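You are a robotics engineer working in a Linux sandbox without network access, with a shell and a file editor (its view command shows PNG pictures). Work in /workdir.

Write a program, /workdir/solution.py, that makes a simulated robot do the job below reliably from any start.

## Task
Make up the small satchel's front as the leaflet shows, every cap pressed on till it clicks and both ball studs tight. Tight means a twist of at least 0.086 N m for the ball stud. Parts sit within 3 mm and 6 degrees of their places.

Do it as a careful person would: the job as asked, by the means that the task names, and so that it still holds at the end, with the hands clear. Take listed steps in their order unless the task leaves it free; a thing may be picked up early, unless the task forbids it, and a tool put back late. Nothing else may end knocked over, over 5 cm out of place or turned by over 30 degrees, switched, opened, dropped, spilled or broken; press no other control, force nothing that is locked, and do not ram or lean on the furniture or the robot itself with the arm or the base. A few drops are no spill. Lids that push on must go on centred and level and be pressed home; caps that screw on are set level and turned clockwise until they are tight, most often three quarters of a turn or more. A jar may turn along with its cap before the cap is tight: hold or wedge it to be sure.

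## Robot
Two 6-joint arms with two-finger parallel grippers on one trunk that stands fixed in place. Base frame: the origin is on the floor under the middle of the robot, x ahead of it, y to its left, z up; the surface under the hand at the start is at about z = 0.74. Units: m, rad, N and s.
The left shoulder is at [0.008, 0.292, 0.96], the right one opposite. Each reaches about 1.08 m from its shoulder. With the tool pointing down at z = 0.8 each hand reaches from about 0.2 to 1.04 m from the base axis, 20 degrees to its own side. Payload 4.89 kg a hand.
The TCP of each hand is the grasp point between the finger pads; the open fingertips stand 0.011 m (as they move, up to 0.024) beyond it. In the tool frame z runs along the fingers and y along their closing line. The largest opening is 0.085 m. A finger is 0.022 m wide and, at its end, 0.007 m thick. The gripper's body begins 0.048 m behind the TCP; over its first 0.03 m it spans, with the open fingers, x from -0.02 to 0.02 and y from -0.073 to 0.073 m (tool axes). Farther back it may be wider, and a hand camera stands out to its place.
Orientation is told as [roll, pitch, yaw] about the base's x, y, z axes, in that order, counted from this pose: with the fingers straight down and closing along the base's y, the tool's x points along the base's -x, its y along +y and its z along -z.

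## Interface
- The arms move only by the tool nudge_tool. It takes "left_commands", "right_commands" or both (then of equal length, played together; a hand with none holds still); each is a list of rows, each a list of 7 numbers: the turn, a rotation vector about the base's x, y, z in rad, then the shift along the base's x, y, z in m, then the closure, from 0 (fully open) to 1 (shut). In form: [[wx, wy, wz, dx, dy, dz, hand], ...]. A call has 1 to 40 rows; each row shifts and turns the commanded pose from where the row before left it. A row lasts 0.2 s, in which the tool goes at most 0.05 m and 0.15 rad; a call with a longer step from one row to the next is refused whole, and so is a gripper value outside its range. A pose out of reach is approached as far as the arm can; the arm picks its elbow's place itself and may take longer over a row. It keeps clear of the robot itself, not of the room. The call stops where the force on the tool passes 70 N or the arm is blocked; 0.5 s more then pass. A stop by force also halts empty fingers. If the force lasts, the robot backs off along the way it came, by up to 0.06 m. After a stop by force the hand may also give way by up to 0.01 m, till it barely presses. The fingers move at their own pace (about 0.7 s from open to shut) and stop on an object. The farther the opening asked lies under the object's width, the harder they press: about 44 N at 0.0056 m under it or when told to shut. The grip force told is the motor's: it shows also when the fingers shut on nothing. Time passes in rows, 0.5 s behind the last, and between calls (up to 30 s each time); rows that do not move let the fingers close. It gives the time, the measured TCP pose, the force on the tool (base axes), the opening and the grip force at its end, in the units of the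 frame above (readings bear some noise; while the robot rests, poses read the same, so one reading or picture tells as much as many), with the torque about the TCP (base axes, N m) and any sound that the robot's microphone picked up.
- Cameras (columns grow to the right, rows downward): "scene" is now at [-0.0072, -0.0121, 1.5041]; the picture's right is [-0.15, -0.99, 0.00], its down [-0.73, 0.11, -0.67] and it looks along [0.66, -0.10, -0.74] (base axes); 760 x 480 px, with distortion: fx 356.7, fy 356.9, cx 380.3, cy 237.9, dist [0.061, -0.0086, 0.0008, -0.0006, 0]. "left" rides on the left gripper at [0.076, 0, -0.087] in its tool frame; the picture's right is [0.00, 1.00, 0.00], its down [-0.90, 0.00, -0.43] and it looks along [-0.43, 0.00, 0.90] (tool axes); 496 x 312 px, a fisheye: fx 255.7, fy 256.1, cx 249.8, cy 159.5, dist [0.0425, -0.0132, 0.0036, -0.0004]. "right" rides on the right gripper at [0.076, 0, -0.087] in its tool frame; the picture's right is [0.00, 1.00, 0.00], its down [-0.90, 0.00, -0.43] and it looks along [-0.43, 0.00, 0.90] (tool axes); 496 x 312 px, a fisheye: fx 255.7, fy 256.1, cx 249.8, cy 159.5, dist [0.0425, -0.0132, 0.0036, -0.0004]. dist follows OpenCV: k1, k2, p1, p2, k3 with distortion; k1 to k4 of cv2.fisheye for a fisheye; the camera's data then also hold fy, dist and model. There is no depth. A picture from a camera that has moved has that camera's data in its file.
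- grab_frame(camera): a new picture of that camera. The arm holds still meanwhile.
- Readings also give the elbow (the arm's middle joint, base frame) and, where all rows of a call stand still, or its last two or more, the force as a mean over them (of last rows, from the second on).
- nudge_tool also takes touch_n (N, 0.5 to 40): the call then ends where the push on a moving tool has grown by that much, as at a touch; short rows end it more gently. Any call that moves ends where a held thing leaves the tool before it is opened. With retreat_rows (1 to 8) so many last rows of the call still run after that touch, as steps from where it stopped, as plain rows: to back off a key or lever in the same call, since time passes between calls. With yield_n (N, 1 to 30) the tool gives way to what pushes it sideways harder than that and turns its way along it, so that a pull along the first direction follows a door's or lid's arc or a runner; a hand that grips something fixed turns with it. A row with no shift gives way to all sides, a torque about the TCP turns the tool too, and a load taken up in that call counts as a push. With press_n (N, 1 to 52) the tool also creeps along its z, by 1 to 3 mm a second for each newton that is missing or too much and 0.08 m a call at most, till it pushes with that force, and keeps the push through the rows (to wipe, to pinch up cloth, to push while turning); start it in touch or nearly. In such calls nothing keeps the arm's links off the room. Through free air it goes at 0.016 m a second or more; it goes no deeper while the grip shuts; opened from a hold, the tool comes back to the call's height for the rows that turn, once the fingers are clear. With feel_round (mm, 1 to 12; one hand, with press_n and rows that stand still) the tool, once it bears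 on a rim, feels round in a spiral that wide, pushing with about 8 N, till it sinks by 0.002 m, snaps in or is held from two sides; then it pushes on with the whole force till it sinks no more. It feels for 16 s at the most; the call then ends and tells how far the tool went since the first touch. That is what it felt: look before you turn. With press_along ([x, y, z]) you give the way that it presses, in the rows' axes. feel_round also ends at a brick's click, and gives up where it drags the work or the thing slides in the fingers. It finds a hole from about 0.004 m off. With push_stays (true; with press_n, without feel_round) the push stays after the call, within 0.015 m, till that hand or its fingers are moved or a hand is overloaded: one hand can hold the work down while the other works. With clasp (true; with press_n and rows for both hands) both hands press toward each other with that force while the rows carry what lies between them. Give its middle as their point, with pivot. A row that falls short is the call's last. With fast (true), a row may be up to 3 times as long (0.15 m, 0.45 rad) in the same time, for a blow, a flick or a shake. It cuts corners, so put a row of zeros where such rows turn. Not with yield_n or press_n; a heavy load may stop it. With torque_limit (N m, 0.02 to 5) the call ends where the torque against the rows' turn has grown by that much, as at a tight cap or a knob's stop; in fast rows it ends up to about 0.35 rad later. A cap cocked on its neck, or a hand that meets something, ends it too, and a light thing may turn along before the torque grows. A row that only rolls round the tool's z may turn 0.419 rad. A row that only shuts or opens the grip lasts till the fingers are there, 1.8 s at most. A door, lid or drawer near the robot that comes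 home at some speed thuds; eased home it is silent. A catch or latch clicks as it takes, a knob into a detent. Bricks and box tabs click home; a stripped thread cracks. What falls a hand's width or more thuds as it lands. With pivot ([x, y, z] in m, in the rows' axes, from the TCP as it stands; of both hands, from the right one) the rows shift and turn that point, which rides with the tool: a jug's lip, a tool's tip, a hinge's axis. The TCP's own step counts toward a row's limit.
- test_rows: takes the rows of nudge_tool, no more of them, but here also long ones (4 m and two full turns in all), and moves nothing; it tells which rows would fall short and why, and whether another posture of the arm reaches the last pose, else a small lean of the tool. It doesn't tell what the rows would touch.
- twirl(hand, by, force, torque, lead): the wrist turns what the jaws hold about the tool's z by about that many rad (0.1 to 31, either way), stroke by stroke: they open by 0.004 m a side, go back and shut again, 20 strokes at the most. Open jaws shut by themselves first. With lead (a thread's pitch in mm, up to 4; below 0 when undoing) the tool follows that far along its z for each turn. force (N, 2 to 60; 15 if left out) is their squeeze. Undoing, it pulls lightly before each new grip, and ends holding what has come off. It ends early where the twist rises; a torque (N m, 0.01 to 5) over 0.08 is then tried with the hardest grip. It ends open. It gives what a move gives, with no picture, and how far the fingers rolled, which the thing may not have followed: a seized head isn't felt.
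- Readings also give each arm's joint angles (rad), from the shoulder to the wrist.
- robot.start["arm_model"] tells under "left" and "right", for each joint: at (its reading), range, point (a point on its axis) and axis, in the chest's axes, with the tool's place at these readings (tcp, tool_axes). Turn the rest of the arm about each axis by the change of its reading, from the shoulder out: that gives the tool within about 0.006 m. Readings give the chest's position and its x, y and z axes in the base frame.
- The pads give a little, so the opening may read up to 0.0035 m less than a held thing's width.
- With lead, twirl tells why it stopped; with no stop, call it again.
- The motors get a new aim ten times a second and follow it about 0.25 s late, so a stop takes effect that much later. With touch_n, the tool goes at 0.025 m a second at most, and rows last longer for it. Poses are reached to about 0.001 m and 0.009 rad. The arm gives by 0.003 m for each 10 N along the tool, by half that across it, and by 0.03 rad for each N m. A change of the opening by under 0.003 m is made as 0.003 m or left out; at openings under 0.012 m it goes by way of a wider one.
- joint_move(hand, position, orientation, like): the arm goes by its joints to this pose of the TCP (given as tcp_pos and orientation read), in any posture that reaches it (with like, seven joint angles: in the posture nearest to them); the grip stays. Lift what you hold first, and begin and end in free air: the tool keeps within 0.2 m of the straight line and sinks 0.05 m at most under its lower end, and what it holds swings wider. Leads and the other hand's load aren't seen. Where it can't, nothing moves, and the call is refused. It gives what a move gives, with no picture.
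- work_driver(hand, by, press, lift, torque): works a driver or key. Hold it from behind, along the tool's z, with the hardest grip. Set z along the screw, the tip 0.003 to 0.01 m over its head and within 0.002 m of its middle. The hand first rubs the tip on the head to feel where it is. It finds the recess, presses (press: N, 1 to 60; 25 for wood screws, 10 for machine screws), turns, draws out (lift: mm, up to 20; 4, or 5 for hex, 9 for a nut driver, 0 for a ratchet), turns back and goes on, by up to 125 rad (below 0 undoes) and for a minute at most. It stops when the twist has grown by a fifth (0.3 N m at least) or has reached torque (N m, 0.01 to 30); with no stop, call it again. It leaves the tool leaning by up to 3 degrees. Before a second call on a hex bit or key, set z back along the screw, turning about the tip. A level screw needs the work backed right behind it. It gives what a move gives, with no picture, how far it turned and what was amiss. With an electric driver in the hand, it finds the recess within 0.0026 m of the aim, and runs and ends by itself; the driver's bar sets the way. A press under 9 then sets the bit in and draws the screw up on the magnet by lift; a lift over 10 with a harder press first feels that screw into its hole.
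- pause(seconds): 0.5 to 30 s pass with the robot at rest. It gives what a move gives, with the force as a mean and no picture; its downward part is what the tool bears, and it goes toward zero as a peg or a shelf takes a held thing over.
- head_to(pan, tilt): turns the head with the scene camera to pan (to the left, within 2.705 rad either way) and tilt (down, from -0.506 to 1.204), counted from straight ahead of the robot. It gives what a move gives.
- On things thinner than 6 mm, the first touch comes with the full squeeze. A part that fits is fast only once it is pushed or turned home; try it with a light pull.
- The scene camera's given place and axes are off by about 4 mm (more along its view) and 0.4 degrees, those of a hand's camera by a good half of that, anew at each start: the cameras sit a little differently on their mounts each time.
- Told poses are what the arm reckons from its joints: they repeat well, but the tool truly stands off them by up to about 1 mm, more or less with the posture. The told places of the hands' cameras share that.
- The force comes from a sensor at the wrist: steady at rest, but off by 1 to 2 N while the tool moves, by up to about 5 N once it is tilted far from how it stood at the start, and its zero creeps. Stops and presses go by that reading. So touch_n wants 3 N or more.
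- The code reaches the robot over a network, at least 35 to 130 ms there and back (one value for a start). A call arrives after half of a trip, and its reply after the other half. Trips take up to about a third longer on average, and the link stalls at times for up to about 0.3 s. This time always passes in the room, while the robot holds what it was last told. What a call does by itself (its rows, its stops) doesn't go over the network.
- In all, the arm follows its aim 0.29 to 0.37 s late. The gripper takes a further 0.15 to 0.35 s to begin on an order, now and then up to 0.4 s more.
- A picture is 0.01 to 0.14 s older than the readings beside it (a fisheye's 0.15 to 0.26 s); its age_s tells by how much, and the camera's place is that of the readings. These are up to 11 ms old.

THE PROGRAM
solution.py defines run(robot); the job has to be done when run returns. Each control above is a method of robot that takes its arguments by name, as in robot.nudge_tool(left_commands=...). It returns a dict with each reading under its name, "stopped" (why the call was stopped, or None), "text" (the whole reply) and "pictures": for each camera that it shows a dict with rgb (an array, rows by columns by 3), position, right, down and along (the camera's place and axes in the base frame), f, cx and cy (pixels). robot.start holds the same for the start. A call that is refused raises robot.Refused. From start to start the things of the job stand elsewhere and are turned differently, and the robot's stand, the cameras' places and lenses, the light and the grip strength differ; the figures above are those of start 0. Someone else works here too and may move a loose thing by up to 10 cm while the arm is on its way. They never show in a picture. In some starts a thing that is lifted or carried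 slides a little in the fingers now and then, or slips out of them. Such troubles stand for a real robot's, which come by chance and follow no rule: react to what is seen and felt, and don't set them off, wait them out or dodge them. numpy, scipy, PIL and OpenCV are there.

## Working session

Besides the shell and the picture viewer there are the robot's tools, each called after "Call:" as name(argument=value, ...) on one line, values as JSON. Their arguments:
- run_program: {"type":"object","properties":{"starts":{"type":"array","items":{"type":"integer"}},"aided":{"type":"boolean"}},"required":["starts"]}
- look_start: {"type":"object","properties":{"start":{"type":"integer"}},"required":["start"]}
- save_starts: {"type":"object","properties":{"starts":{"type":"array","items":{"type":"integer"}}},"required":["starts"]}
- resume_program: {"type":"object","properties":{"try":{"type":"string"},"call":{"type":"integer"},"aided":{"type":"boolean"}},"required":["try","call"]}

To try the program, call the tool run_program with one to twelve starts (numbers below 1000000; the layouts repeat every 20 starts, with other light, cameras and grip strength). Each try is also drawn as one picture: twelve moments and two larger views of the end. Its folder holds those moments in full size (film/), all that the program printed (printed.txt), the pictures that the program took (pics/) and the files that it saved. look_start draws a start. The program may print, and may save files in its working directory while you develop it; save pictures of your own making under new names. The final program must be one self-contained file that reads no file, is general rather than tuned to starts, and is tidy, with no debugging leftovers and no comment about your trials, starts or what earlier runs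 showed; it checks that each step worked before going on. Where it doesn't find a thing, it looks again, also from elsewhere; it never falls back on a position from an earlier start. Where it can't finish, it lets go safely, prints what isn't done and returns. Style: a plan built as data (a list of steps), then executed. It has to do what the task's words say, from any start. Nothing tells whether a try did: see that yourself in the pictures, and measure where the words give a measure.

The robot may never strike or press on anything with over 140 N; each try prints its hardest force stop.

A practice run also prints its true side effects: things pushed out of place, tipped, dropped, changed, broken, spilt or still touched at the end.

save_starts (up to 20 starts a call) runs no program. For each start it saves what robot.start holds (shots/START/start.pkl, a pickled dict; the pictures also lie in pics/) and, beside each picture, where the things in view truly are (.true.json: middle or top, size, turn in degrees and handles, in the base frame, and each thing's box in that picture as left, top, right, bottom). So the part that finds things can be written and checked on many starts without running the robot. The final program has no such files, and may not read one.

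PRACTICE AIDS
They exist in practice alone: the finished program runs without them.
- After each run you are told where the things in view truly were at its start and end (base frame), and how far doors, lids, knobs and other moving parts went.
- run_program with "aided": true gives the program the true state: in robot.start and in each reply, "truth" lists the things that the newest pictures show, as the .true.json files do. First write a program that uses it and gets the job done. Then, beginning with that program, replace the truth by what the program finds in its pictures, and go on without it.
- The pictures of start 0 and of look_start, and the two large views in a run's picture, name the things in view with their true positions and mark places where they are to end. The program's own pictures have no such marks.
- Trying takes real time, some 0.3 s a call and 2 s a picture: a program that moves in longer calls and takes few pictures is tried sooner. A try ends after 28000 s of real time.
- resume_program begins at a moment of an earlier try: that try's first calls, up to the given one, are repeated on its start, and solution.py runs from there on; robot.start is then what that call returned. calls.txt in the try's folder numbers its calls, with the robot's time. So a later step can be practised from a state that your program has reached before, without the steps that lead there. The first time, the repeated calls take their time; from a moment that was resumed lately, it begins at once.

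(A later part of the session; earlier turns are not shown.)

```bash
mkdir -p /workdir/dev && cd /workdir && cat > dev/base.py <<'EOF'
import numpy as np, cv2, pickle, time
from scipy.spatial.transform import Rotation as Rot

R0 = np.diag([-1.0, 1.0, -1.0])

def rz(a):
    return Rot.from_rotvec([0, 0, a]).as_matrix()

def rv(v):
    return Rot.from_rotvec(v).as_matrix()

def tool_R(ori):
    return Rot.from_euler('xyz', ori).as_matrix() @ R0

class Cam:
    def __init__(s, p):
        s.rgb = p.get('rgb')
        s.pos = np.array(p['position'], float)
        s.R = np.array([p['right'], p['down'], p['along']], float)
        u, _, vt = np.linalg.svd(s.R); s.R = u @ vt
        s.K = np.array([[p['f'], 0, p['cx']], [0, p['fy'], p['cy']], [0, 0, 1.0]])
        s.D = np.array(p['dist'], float)
        s.fish = p['model'] == 'fisheye'
    def project(s, P):
        P = np.asarray(P, float)
        q = (P - s.pos) @ s.R.T
        x, y, z = q[..., 0], q[..., 1], q[..., 2]
        if s.fish:
            r = np.hypot(x, y) + 1e-12
            t = np.arctan2(r, z); t2 = t * t
            k = t * (1 + t2 * (s.D[0] + t2 * (s.D[1] + t2 * (s.D[2] + t2 * s.D[3])))) / r
            a, b = x * k, y * k
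        else:
            x, y = x / z, y / z
            r2 = x * x + y * y
            k = 1 + r2 * (s.D[0] + r2 * (s.D[1] + r2 * s.D[4]))
            a = x * k + 2 * s.D[2] * x * y + s.D[3] * (r2 + 2 * x * x)
            b = y * k + s.D[2] * (r2 + 2 * y * y) + 2 * s.D[3] * x * y
        return np.stack([s.K[0, 0] * a + s.K[0, 2], s.K[1, 1] * b + s.K[1, 2]], -1)
    def rays(s, uv):
        uv = np.asarray(uv, float).reshape(-1, 1, 2)
        n = cv2.fisheye.undistortPoints(uv, s.K, s.D) if s.fish else cv2.undistortPoints(uv, s.K, s.D)
        d = np.c_[n.reshape(-1, 2), np.ones(len(n))] @ s.R
        return d / np.linalg.norm(d, axis=1, keepdims=True)
    def hit(s, uv, z):
        d = s.rays(uv)
        return s.pos + d * ((z - s.pos[2]) / d[:, 2])[:, None]

class Arm:
    def __init__(s, robot, side):
        s.robot, s.side = robot, side
        s.read(robot.start)
        s.p, s.R = s.pos.copy(), s.Rm.copy()
        s.grip = 0.0
    def read(s, r):
        s.r = r
        s.pos = np.array(r[s.side + '_tcp_pos']); s.Rm = tool_R(r[s.side + '_orientation'])
        s.force = np.array(r[s.side + '_contact_force']); s.gap = r[s.side + '_finger_gap']
    def rows(s, p, R, grip, step=0.045, turn=0.14):
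        w = Rot.from_matrix(R @ s.R.T).as_rotvec(); d = p - s.p
        n = max(1, int(np.ceil(max(np.linalg.norm(d) / step, np.linalg.norm(w) / turn))))
        s.p, s.R, s.grip = p.copy(), R.copy(), grip
        return [[*(w / n), *(d / n), grip]] * n
    def send(s, rows, **kw):
        for i in range(0, len(rows), 40):
            r = s.robot.nudge_tool(**{s.side + '_commands': [[float(x) for x in q] for q in rows[i:i + 40]]}, **kw)
            s.read(r)
            if r['stopped']:
                print('STOP', r['stopped'])
                s.p, s.R = s.pos.copy(), s.Rm.copy()
                break
        return r
    def go(s, p=None, R=None, grip=None, step=0.045, turn=0.14, **kw):
        p = s.p if p is None else np.array(p, float)
        return s.send(s.rows(p, s.R if R is None else R, s.grip if grip is None else grip, step, turn), **kw)
    def look(s):
        r = s.robot.grab_frame(camera=s.side)
        s.last = r
        return r['pictures'][s.side]
    def cam_to(s, c, R):
        return s.go(np.array(c) - R @ np.array([0.076, 0, -0.087]), R)
EOF
python3 - <<'EOF'
import sys; sys.path.insert(0,'/workdir/dev')
from base import *
st=pickle.load(open('/workdir/shots/0/start.pkl','rb'))
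c=Cam(st['pictures']['scene'])
B=c.hit([[341,190],[467,180]],0.74); print(B)
u=B[1]-B[0]; print(np.linalg.norm(u))
n=np.array([-u[1],u[0],0]);n/=np.linalg.norm(n); print(n)
for tilt in [0,10,15,20,25,30]:
    t=np.radians(tilt); up=np.array([0,0,1])*np.cos(t)+n*np.sin(t)
    print(tilt,[c.project(B+up*h).round().tolist() for h in (0.26,0.3)])
print('top should be (332,90),(468,82)')
EOF
```

```text
[[ 0.9046366  -0.02127024  0.74      ]
 [ 0.89138953 -0.44501899  0.74      ]]
0.4239557566592559
[ 0.99951171 -0.03124635  0.        ]
0 [[[333.0, 116.0], [484.0, 106.0]], [[331.0, 102.0], [488.0, 92.0]]]
10 [[[333.0, 109.0], [479.0, 100.0]], [[331.0, 94.0], [481.0, 85.0]]]
15 [[[332.0, 107.0], [476.0, 98.0]], [[331.0, 92.0], [478.0, 83.0]]]
20 [[[332.0, 105.0], [474.0, 97.0]], [[331.0, 90.0], [475.0, 82.0]]]
25 [[[332.0, 105.0], [471.0, 96.0]], [[331.0, 90.0], [472.0, 82.0]]]
30 [[[333.0, 105.0], [469.0, 96.0]], [[331.0, 90.0], [469.0, 82.0]]]
top should be (332,90),(468,82)
```

```bash
cd /workdir && cat > dev/e1.py <<'EOF'
def run(robot):
    L, R = Arm(robot, 'left'), Arm(robot, 'right')
    shots = {}
    # left hand: satchel and left board
    for k, c in enumerate([(0.63,-0.137,1.0),(0.66,-0.137,0.95),(0.66,-0.08,0.935),(0.66,-0.2,0.935),(0.57,0.16,1.0),(0.52,0.18,0.9),(0.6,0.16,0.9),(0.70,0.13,0.9)]):
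        L.cam_to(c, R0); shots[f'L{k}'] = L.look()
    L.go([0.5,0.3,1.0])
    for k, c in enumerate([(0.58,-0.46,1.0),(0.57,-0.40,0.9),(0.55,-0.52,0.9),(0.64,-0.49,0.9)]):
        R.cam_to(c, R0); shots[f'R{k}'] = R.look()
    R.go([0.65,-0.4,1.0], grip=1.0)
    B0, B1 = np.array([0.9046,-0.0213,0.74]), np.array([0.8914,-0.445,0.74])
    t = np.radians(27); up = np.array([np.sin(t), -0.014, np.cos(t)])
    for i, (h, pitch) in enumerate([(0.215, 30), (0.13, 32), (0.05, 45)]):
        a = np.radians(pitch); al = np.array([np.cos(a), 0, -np.sin(a)])
        Rt = rv([0, -np.radians(64.5 - pitch), 0]) @ R0
        for j in (range(4) if i % 2 else range(3, -1, -1)):
            P = B0 + (B1 - B0) * (j + 0.5) / 4 + up * (h + 0.015)
            R.cam_to(P - 0.155 * al, Rt); shots[f'leaf{i}{j}'] = R.look()
    pickle.dump(shots, open('shots.pkl', 'wb'))
EOF
cat dev/base.py dev/e1.py > solution.py
```

```text
(no output)
```

Call:
run_program(starts=[0], aided=true)

```text
start 0: the program ran to its end; ended at 47 s after 50 calls; force stops 0; side effects: none; picture: runs/003_start0/film.png
truly, at the start (base frame, m): small satchel middle [0.715, -0.137, 0.77], turned -87.0 degrees; pocket panel middle [0.569, 0.182, 0.759], turned -104.0 degrees; flap panel middle [0.656, 0.16, 0.759], turned -104.0 degrees; cat badge middle [0.756, 0.134, 0.759], turned -104.0 degrees; closing strap middle [0.632, -0.363, 0.759], turned -73.0 degrees; ring tab middle [0.777, 0.209, 0.759], turned -104.0 degrees; silver concho middle [0.703, -0.443, 0.757], turned -73.0 degrees; closing strap middle [0.647, -0.41, 0.759], turned -73.0 degrees; ring tab middle [0.739, 0.058, 0.759], turned -104.0 degrees; silver concho middle [0.716, -0.486, 0.757], turned -73.0 degrees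; ball stud middle [0.73, -0.428, 0.756], turned -52.0 degrees; ball stud middle [0.759, -0.472, 0.768], turned -73.0 degrees; rivet cap middle [0.574, -0.483, 0.758], turned -73.0 degrees; rivet cap middle [0.587, -0.526, 0.758], turned -73.0 degrees; rivet cap middle [0.601, -0.569, 0.758], turned -73.0 degrees; rivet cap middle [0.617, -0.47, 0.758], turned -73.0 degrees
truly, at the end (base frame, m): small satchel middle [0.715, -0.137, 0.77], turned -87.0 degrees; pocket panel middle [0.569, 0.182, 0.759], turned -104.0 degrees; flap panel middle [0.656, 0.16, 0.759], turned -104.0 degrees; cat badge middle [0.756, 0.134, 0.759], turned -104.0 degrees; ring tab middle [0.777, 0.209, 0.759], turned -104.0 degrees; ring tab middle [0.739, 0.058, 0.759], turned -104.0 degrees; rivet cap middle [0.587, -0.526, 0.758], turned -73.0 degrees; rivet cap middle [0.601, -0.569, 0.758], turned -73.0 degrees; rivet cap middle [0.63, -0.513, 0.758], turned -73.0 degrees; rivet cap middle [0.644, -0.555, 0.758], turned -73.0 degrees; satchel leaflet middle [0.997, -0.238, 0.873], turned -91.0 degrees; duster middle [0.536, 0.417, 0.761], its own corners [[0.488, 0.513, 0.741], [0.52, 0.413, 0.741], [0.653, 0.357, 0.758], [0.473, 0.426, 0.741]], 22% lying open; panel rest middle [0.671, 0.156, 0.748], turned -104.0 degrees; horsehair brush middle [0.373, 0.658, 0.757], turned -95.0 degrees
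```

```bash
cd /workdir && ls runs/003_start0 runs/003_start0/* | head -120; cat runs/003_start0/printed.txt; cat runs/003_start0/calls.txt | head -20
```

```text
runs/003_start0/calls.txt
runs/003_start0/film.png
runs/003_start0/printed.txt
runs/003_start0/shots.pkl
runs/003_start0/solution.py

runs/003_start0:
calls.txt
film
film.png
pics
printed.txt
shots.pkl
solution.py

runs/003_start0/film:
00_0s.png
01_6s.png
02_11s.png
03_11s.png
04_18s.png
05_24s.png
06_29s.png
07_35s.png
08_41s.png
09_41s.png
10_47s.png
11_47s.png

runs/003_start0/pics:
000_left.json
000_left.png
000_right.json
000_right.png
000_scene.json
000_scene.png
002_left.json
002_left.png
004_left.json
004_left.png
006_left.json
006_left.png
009_left.json
009_left.png
011_left.json
011_left.png
013_left.json
013_left.png
016_left.json
016_left.png
018_left.json
018_left.png
022_right.json
022_right.png
024_right.json
024_right.png
026_right.json
026_right.png
029_right.json
029_right.png
033_right.json
033_right.png
035_right.json
035_right.png
037_right.json
037_right.png
040_right.json
040_right.png
042_right.json
042_right.png
044_right.json
044_right.png
046_right.json
046_right.png
049_right.json
049_right.png
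051_right.json
051_right.png
053_right.json
053_right.png
055_right.json
055_right.png
058_right.json
058_right.png
1 1.8 s nudge_tool
2 1.8 s grab_frame
3 2.9 s nudge_tool
4 3.0 s grab_frame
5 4.1 s nudge_tool
6 4.1 s grab_frame
7 5.6 s nudge_tool
8 5.6 s grab_frame
9 8.3 s nudge_tool
10 8.3 s grab_frame
11 9.6 s nudge_tool
12 9.7 s grab_frame
13 10.8 s nudge_tool
14 10.8 s grab_frame
15 12.1 s nudge_tool
16 12.1 s grab_frame
17 14.6 s nudge_tool
18 17.8 s nudge_tool
19 17.9 s grab_frame
20 19.1 s nudge_tool
```

View /workdir/runs/003_start0/film.png

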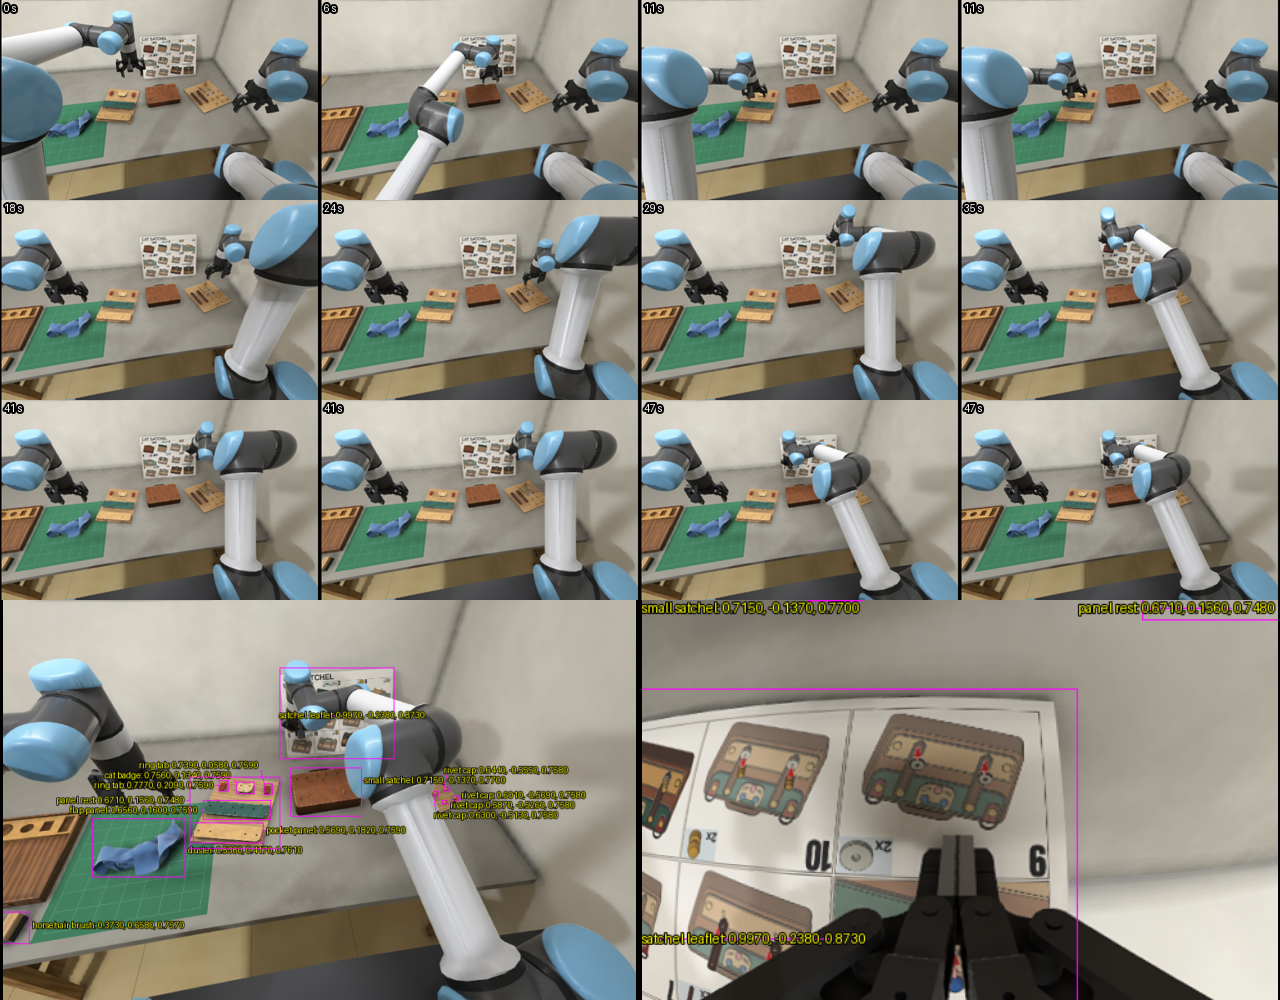

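```bash
cd /workdir && python3 - <<'EOF'
import sys; sys.path.insert(0,'/workdir/dev')
from base import *
S=pickle.load(open('runs/003_start0/shots.pkl','rb'))
def im(k,s=1.6): return cv2.resize(S[k]['rgb'][::-1,::-1,::-1],None,fx=s,fy=s,interpolation=cv2.INTER_CUBIC)
for i in range(3):
    cv2.imwrite(f'pics/leaf{i}.png',np.vstack([np.hstack([im(f'leaf{i}0'),im(f'leaf{i}1')]),np.hstack([im(f'leaf{i}2'),im(f'leaf{i}3')])]))
for n,ks in (('a',['L0','L1','L2','L3']),('b',['L4','L5','L6','L7']),('c',['R0','R1','R2','R3'])):
    cv2.imwrite(f'pics/v{n}.png',np.vstack([np.hstack([im(ks[0]),im(ks[1])]),np.hstack([im(ks[2]),im(ks[3])])]))
EOF
```

```text
(no output)
```

View /workdir/pics/leaf0.png

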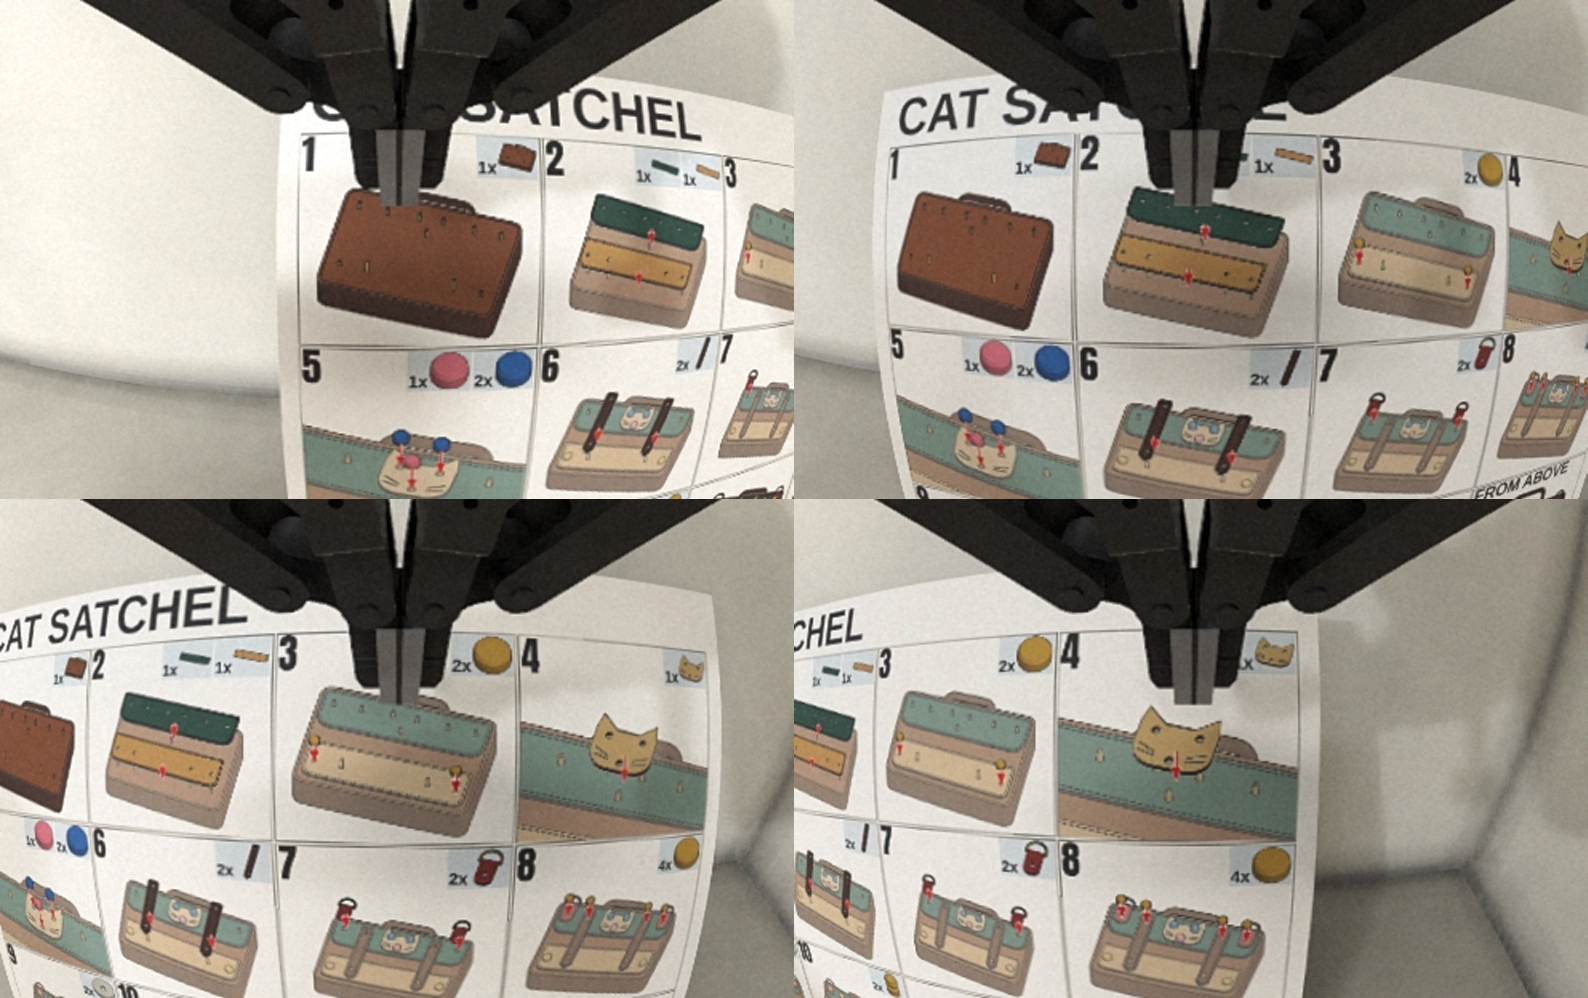

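View /workdir/pics/leaf1.png

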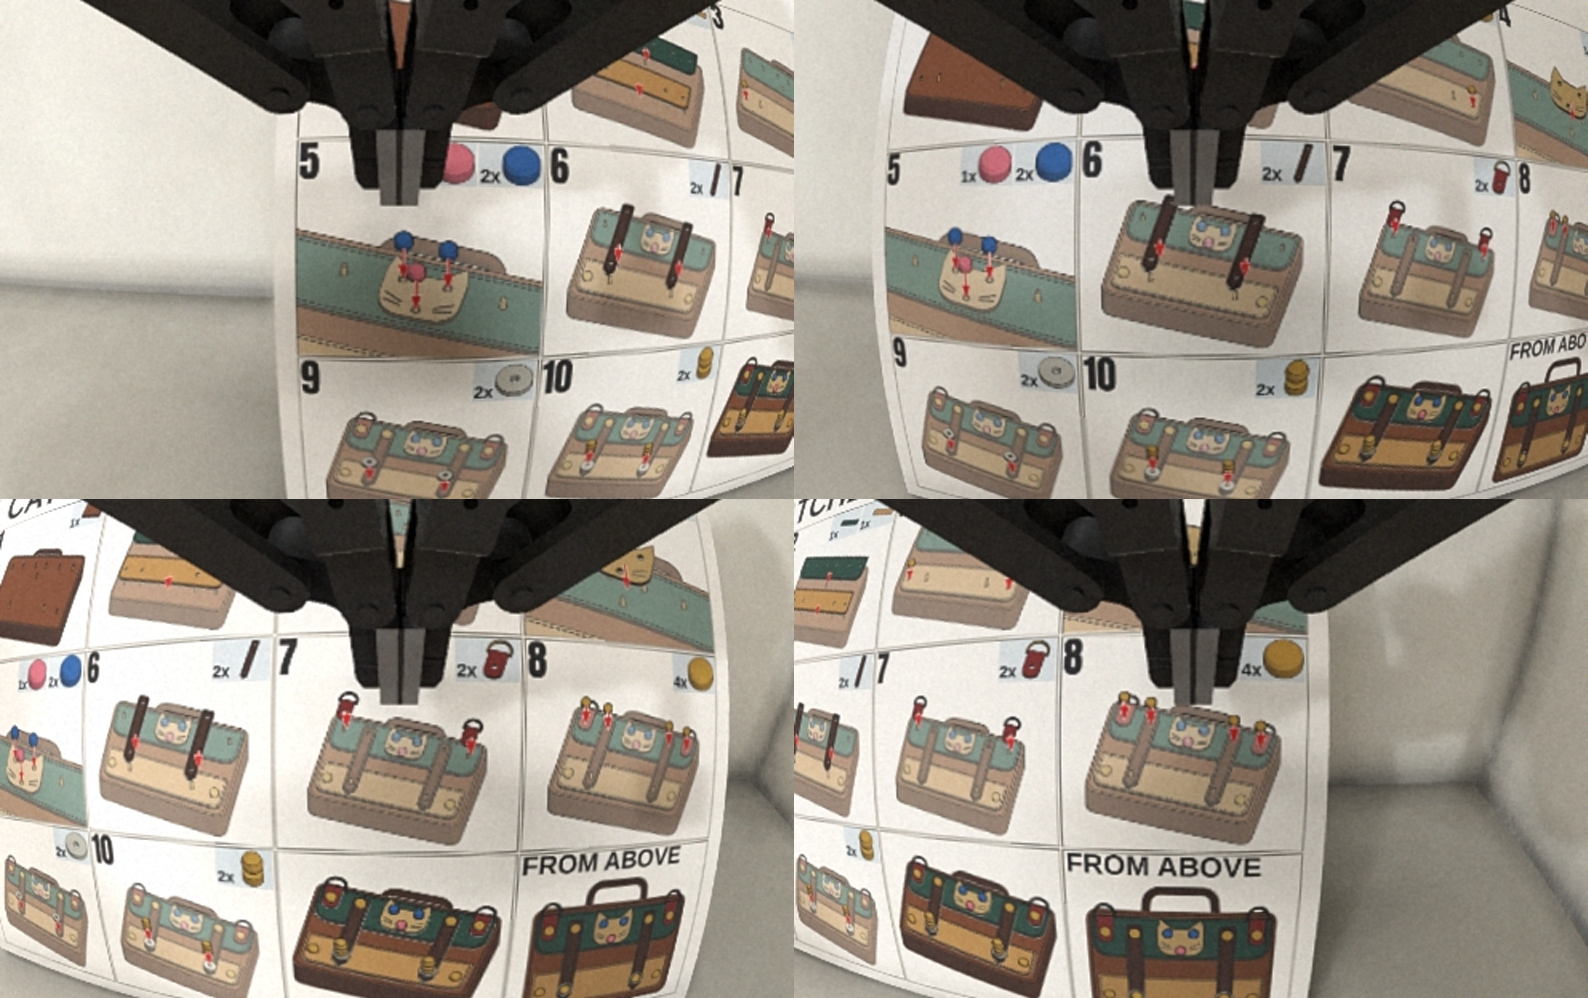

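View /workdir/pics/leaf2.png

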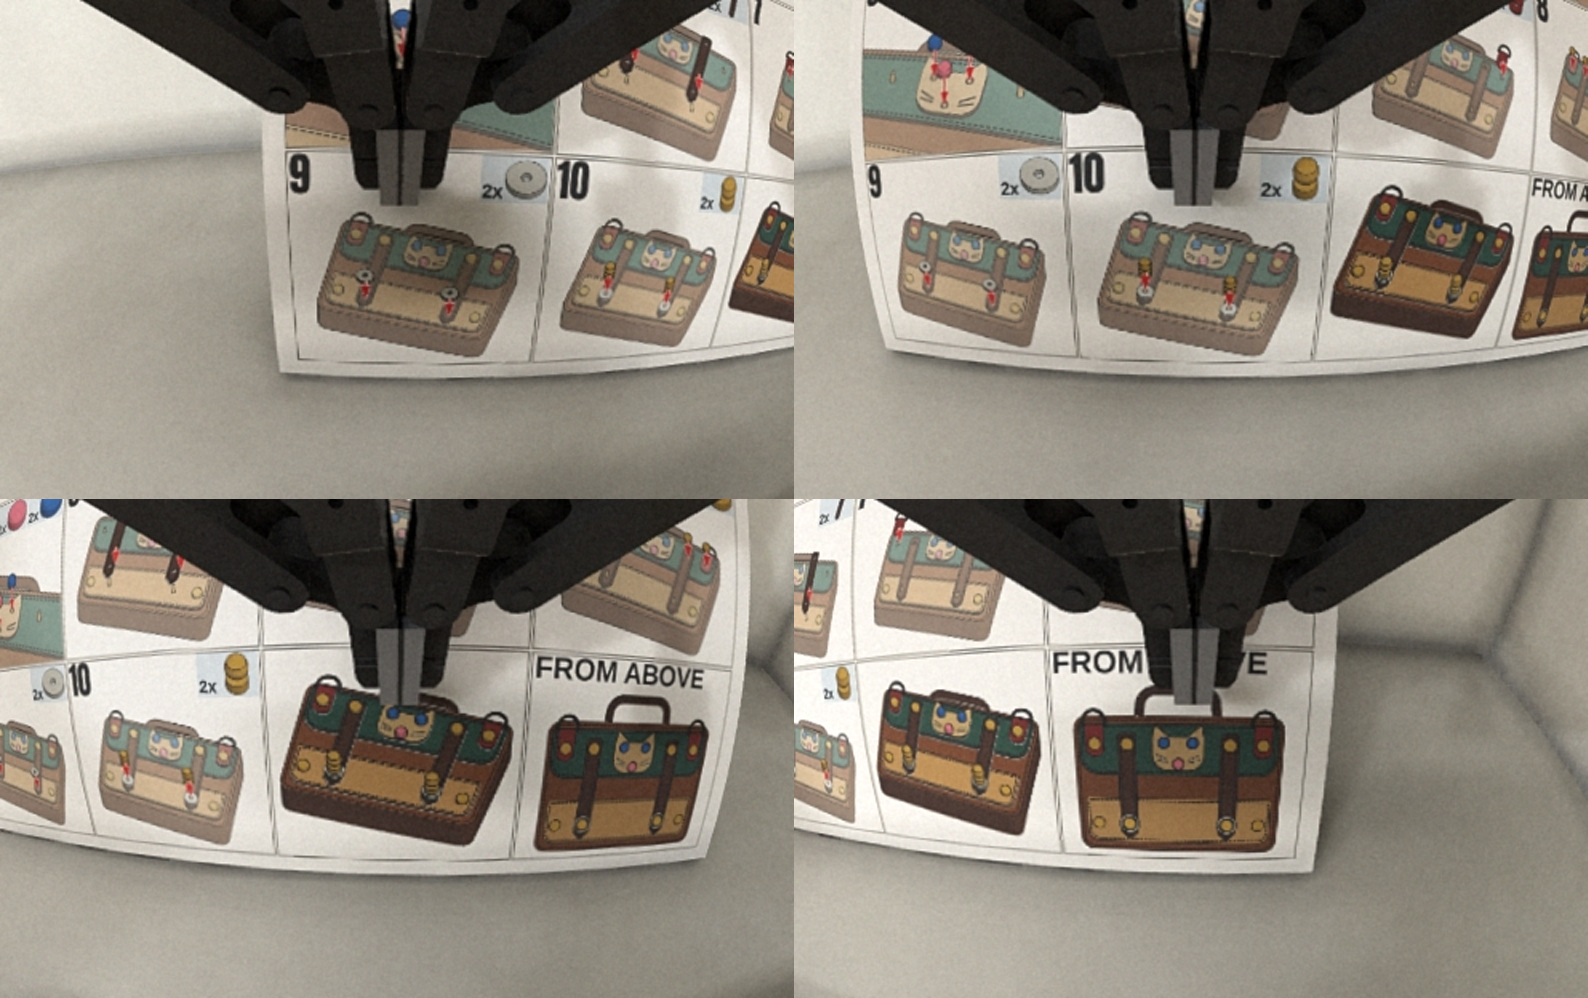

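View /workdir/pics/va.png

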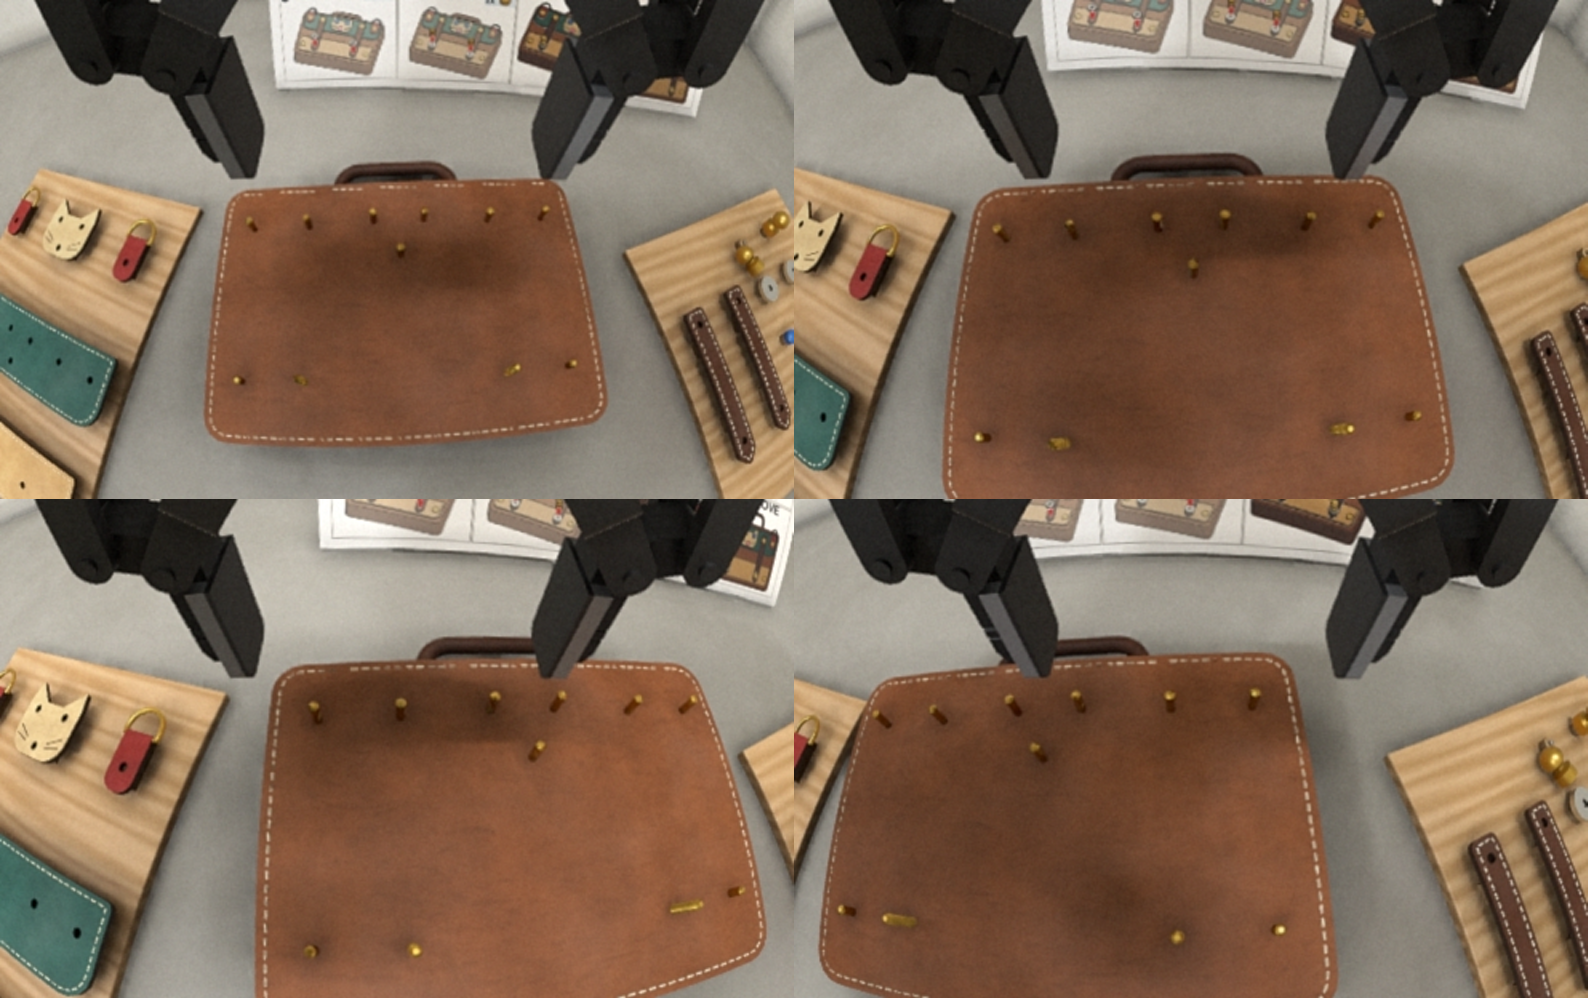

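View /workdir/pics/vb.png

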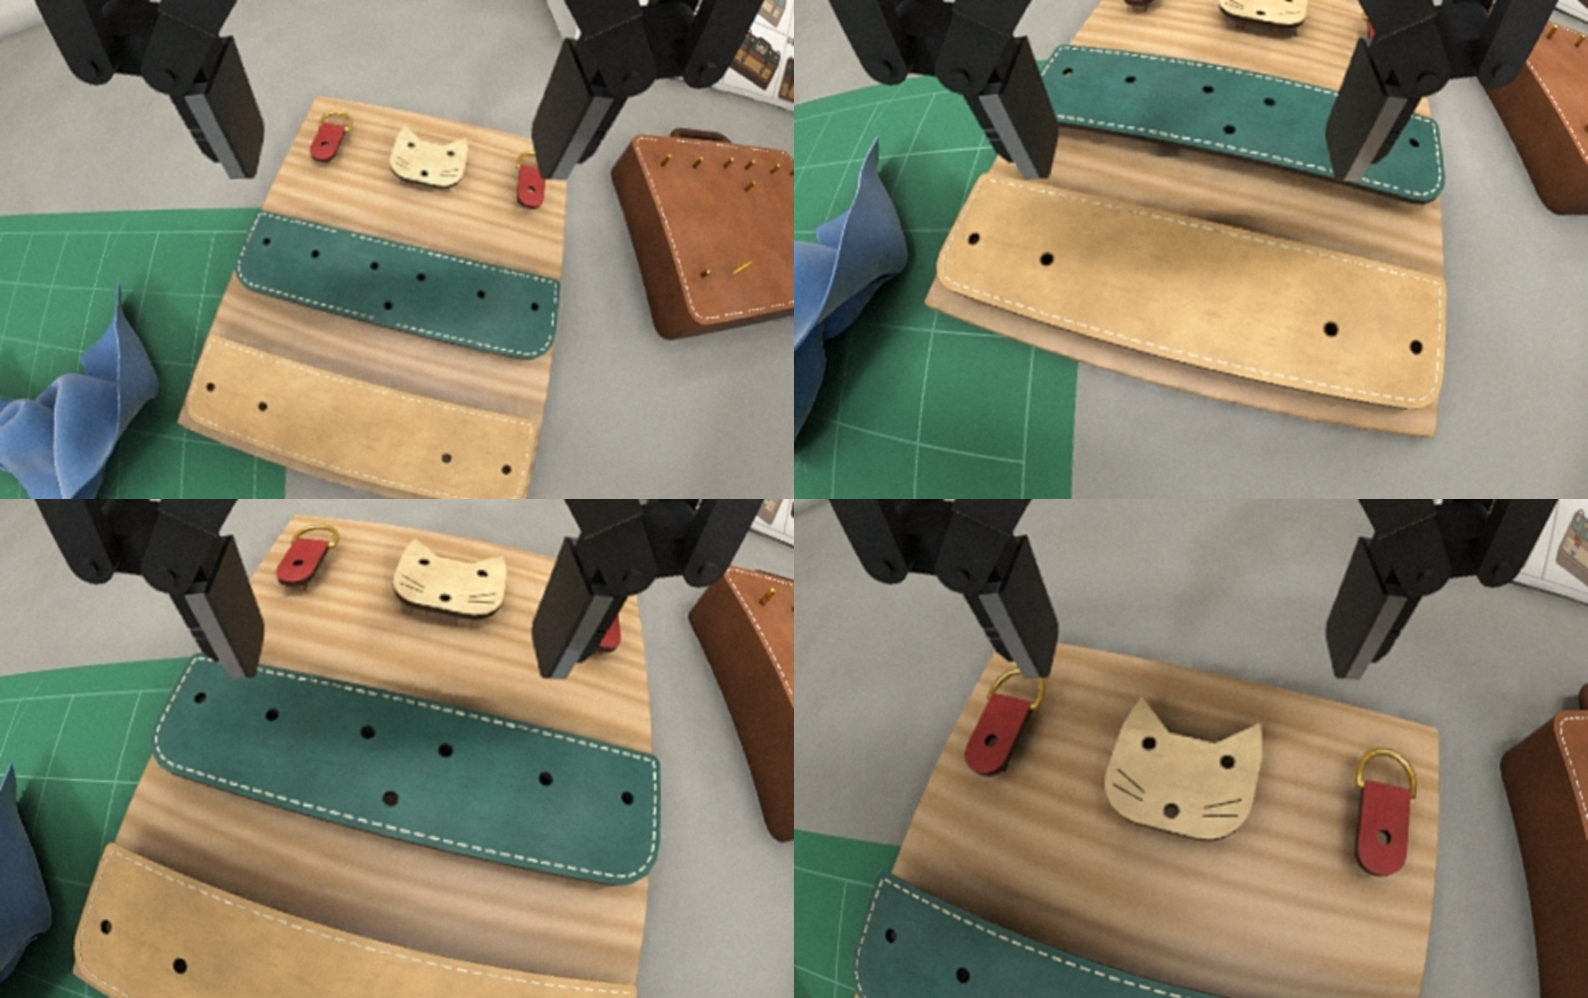

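View /workdir/pics/vc.png

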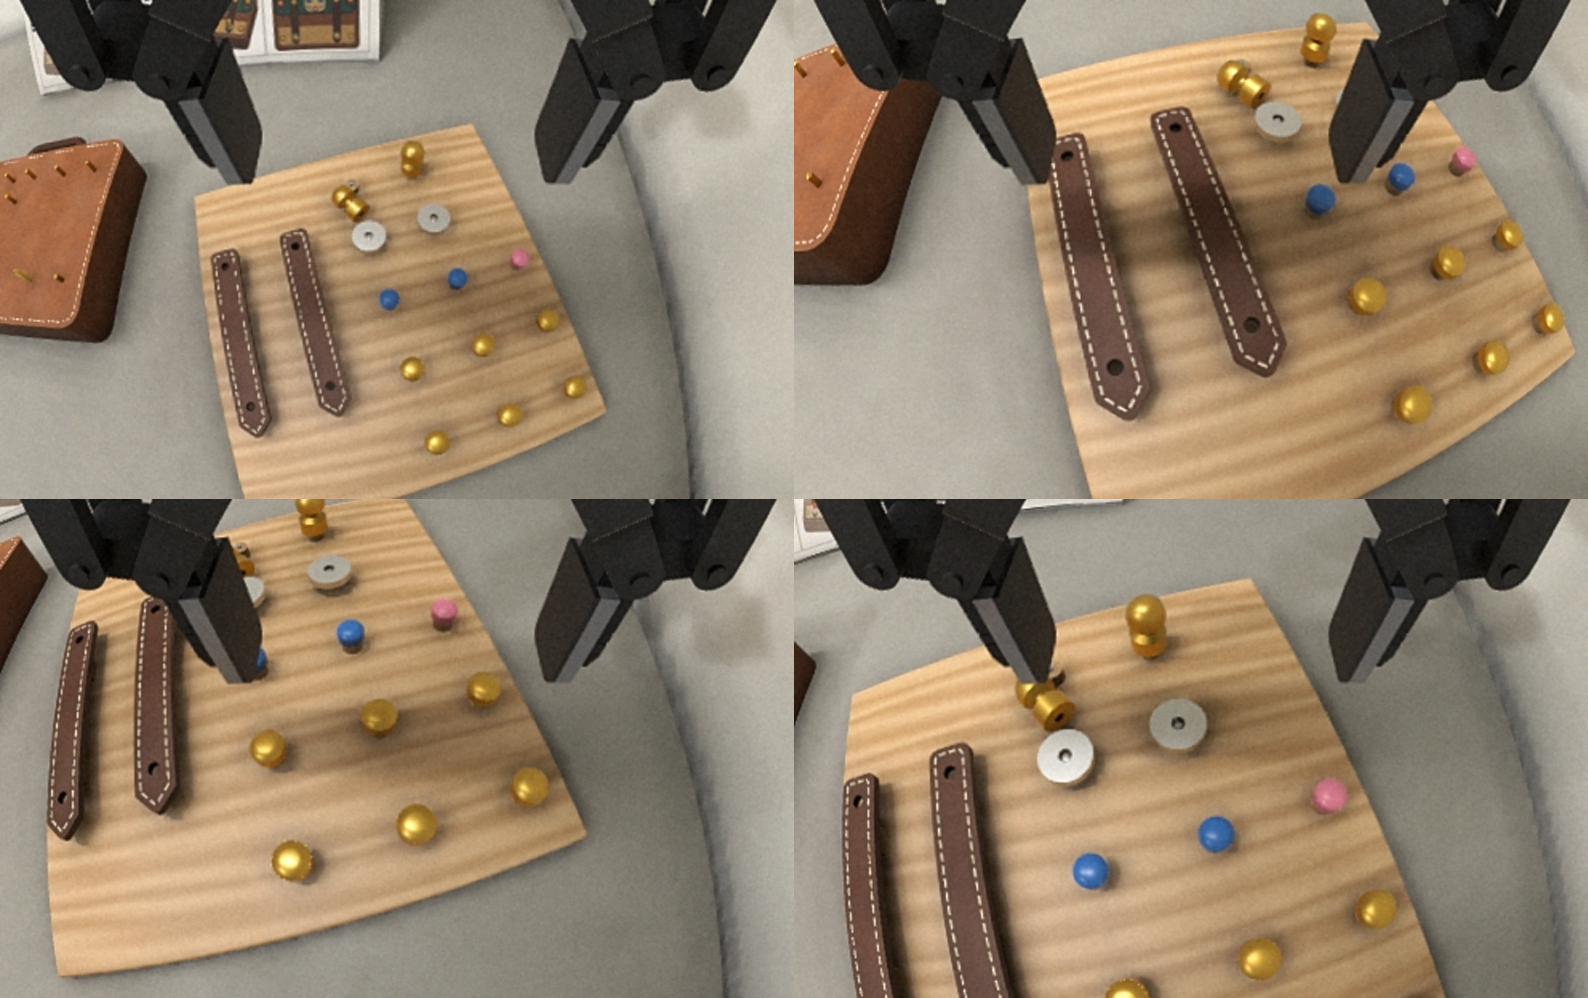

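```bash
cd /workdir
cat > dev/e2.py <<'EOF'
def run(robot):
    L, R = Arm(robot, 'left'), Arm(robot, 'right')
    shots = {}
    def snap(A, key):
        p = A.look(); p = dict(p); p['cmd_p'] = A.p.copy(); p['cmd_R'] = A.R.copy()
        p['read'] = {k: v for k, v in A.last.items() if k not in ('pictures',)}
        shots[key] = p
    def aim(A, P, dist, yaw, tilt=0.0, off=0.0):
        Rt = rz(yaw) @ rv([0, tilt, 0]) @ R0
        d = Rt @ rv([0, -off, 0]) @ np.array([-0.2, 0, 0.98])
        A.cam_to(np.array(P) - dist * d, Rt)
    S = (0.715, -0.137, 0.80)
    for k, yaw in enumerate([0, 0.8, 1.57, 0, -0.8, -1.57]):
        aim(L, S, 0.175, yaw); snap(L, f'LS{k}')
    F = (0.69, 0.15, 0.761)
    aim(L, (0.69, 0.15, 0.85), 0.15, 0)
    for k, (yaw, tilt, d) in enumerate([(0, 0, .17), (0.8, 0, .17), (1.57, 0, .17), (0, -0.4, .18), (0, 0.3, .18), (-0.8, 0, .17), (-1.57, 0, .17), (0, 0, .25)]):
        aim(L, F, d, yaw, tilt); snap(L, f'LF{k}')
    for k, P in enumerate([(0.569, 0.182, .761), (0.656, 0.16, .761), (0.756, 0.134, .761), (0.739, 0.058, .761)]):
        aim(L, P, 0.14, np.radians(-14)); snap(L, f'LP{k}')
    L.go([0.42, 0.1, 0.9], R0)
    for g in (0, 0.2, 0.35, 0.5, 0.65, 0.75, 0.85, 1.0):
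        L.go([0.42, 0.1, 0.78], grip=g); L.send([[0]*6+[g]]*2)
        snap(L, f'LG{g}')
        L.go([0.42, 0.1, 0.77])
        r = L.send([[0,0,0,0,0,-0.0007,g]]*35, touch_n=4)
        r2 = robot.pause(seconds=0.5)
        print('touch', g, r['left_finger_gap'], r['left_tcp_pos'], r['left_contact_force'], r2['left_tcp_pos'], r2['left_contact_force'])
        if g == 0: print(r['text'])
    L.go([0.42, 0.1, 0.9]); L.go([0.45, 0.35, 1.0])
    for k, yaw in enumerate([0, 0.8, 1.57, 0, -0.8, -1.57]):
        aim(R, (0.66, -0.46, 0.76), 0.18, yaw); snap(R, f'RB{k}')
    aim(R, (0.66, -0.46, 0.86), 0.18, 0)
    for k, yaw in enumerate([0, 0.8, 1.57, 0, -0.8, -1.57]):
        aim(R, S, 0.175, yaw); snap(R, f'RS{k}')
    R.go(grip=1.0)
    # low side views
    for k, (P, yaw) in enumerate([((0.75, -0.137, 0.81), 0), ((0.66, -0.19, 0.81), 0.3), ((0.73, -0.45, 0.76), 0.3), ((0.6, -0.5, 0.76), 0.3), ((0.64, -0.39, 0.76), 0.6)]):
        R.go(R.p + [0, 0, 0.06])
        Rt = rz(yaw) @ rv([0, -0.6, 0]) @ R0
        d = Rt @ np.array([-0.55, 0, 0.835])
        R.cam_to(np.array(P) - 0.13 * d + [0, 0, 0.06], Rt)
        R.cam_to(np.array(P) - 0.13 * d, Rt); snap(R, f'RL{k}')
    pickle.dump(shots, open('shots.pkl', 'wb'))
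EOF
cat dev/base.py dev/e2.py > solution.py
```

```text
(no output)
```

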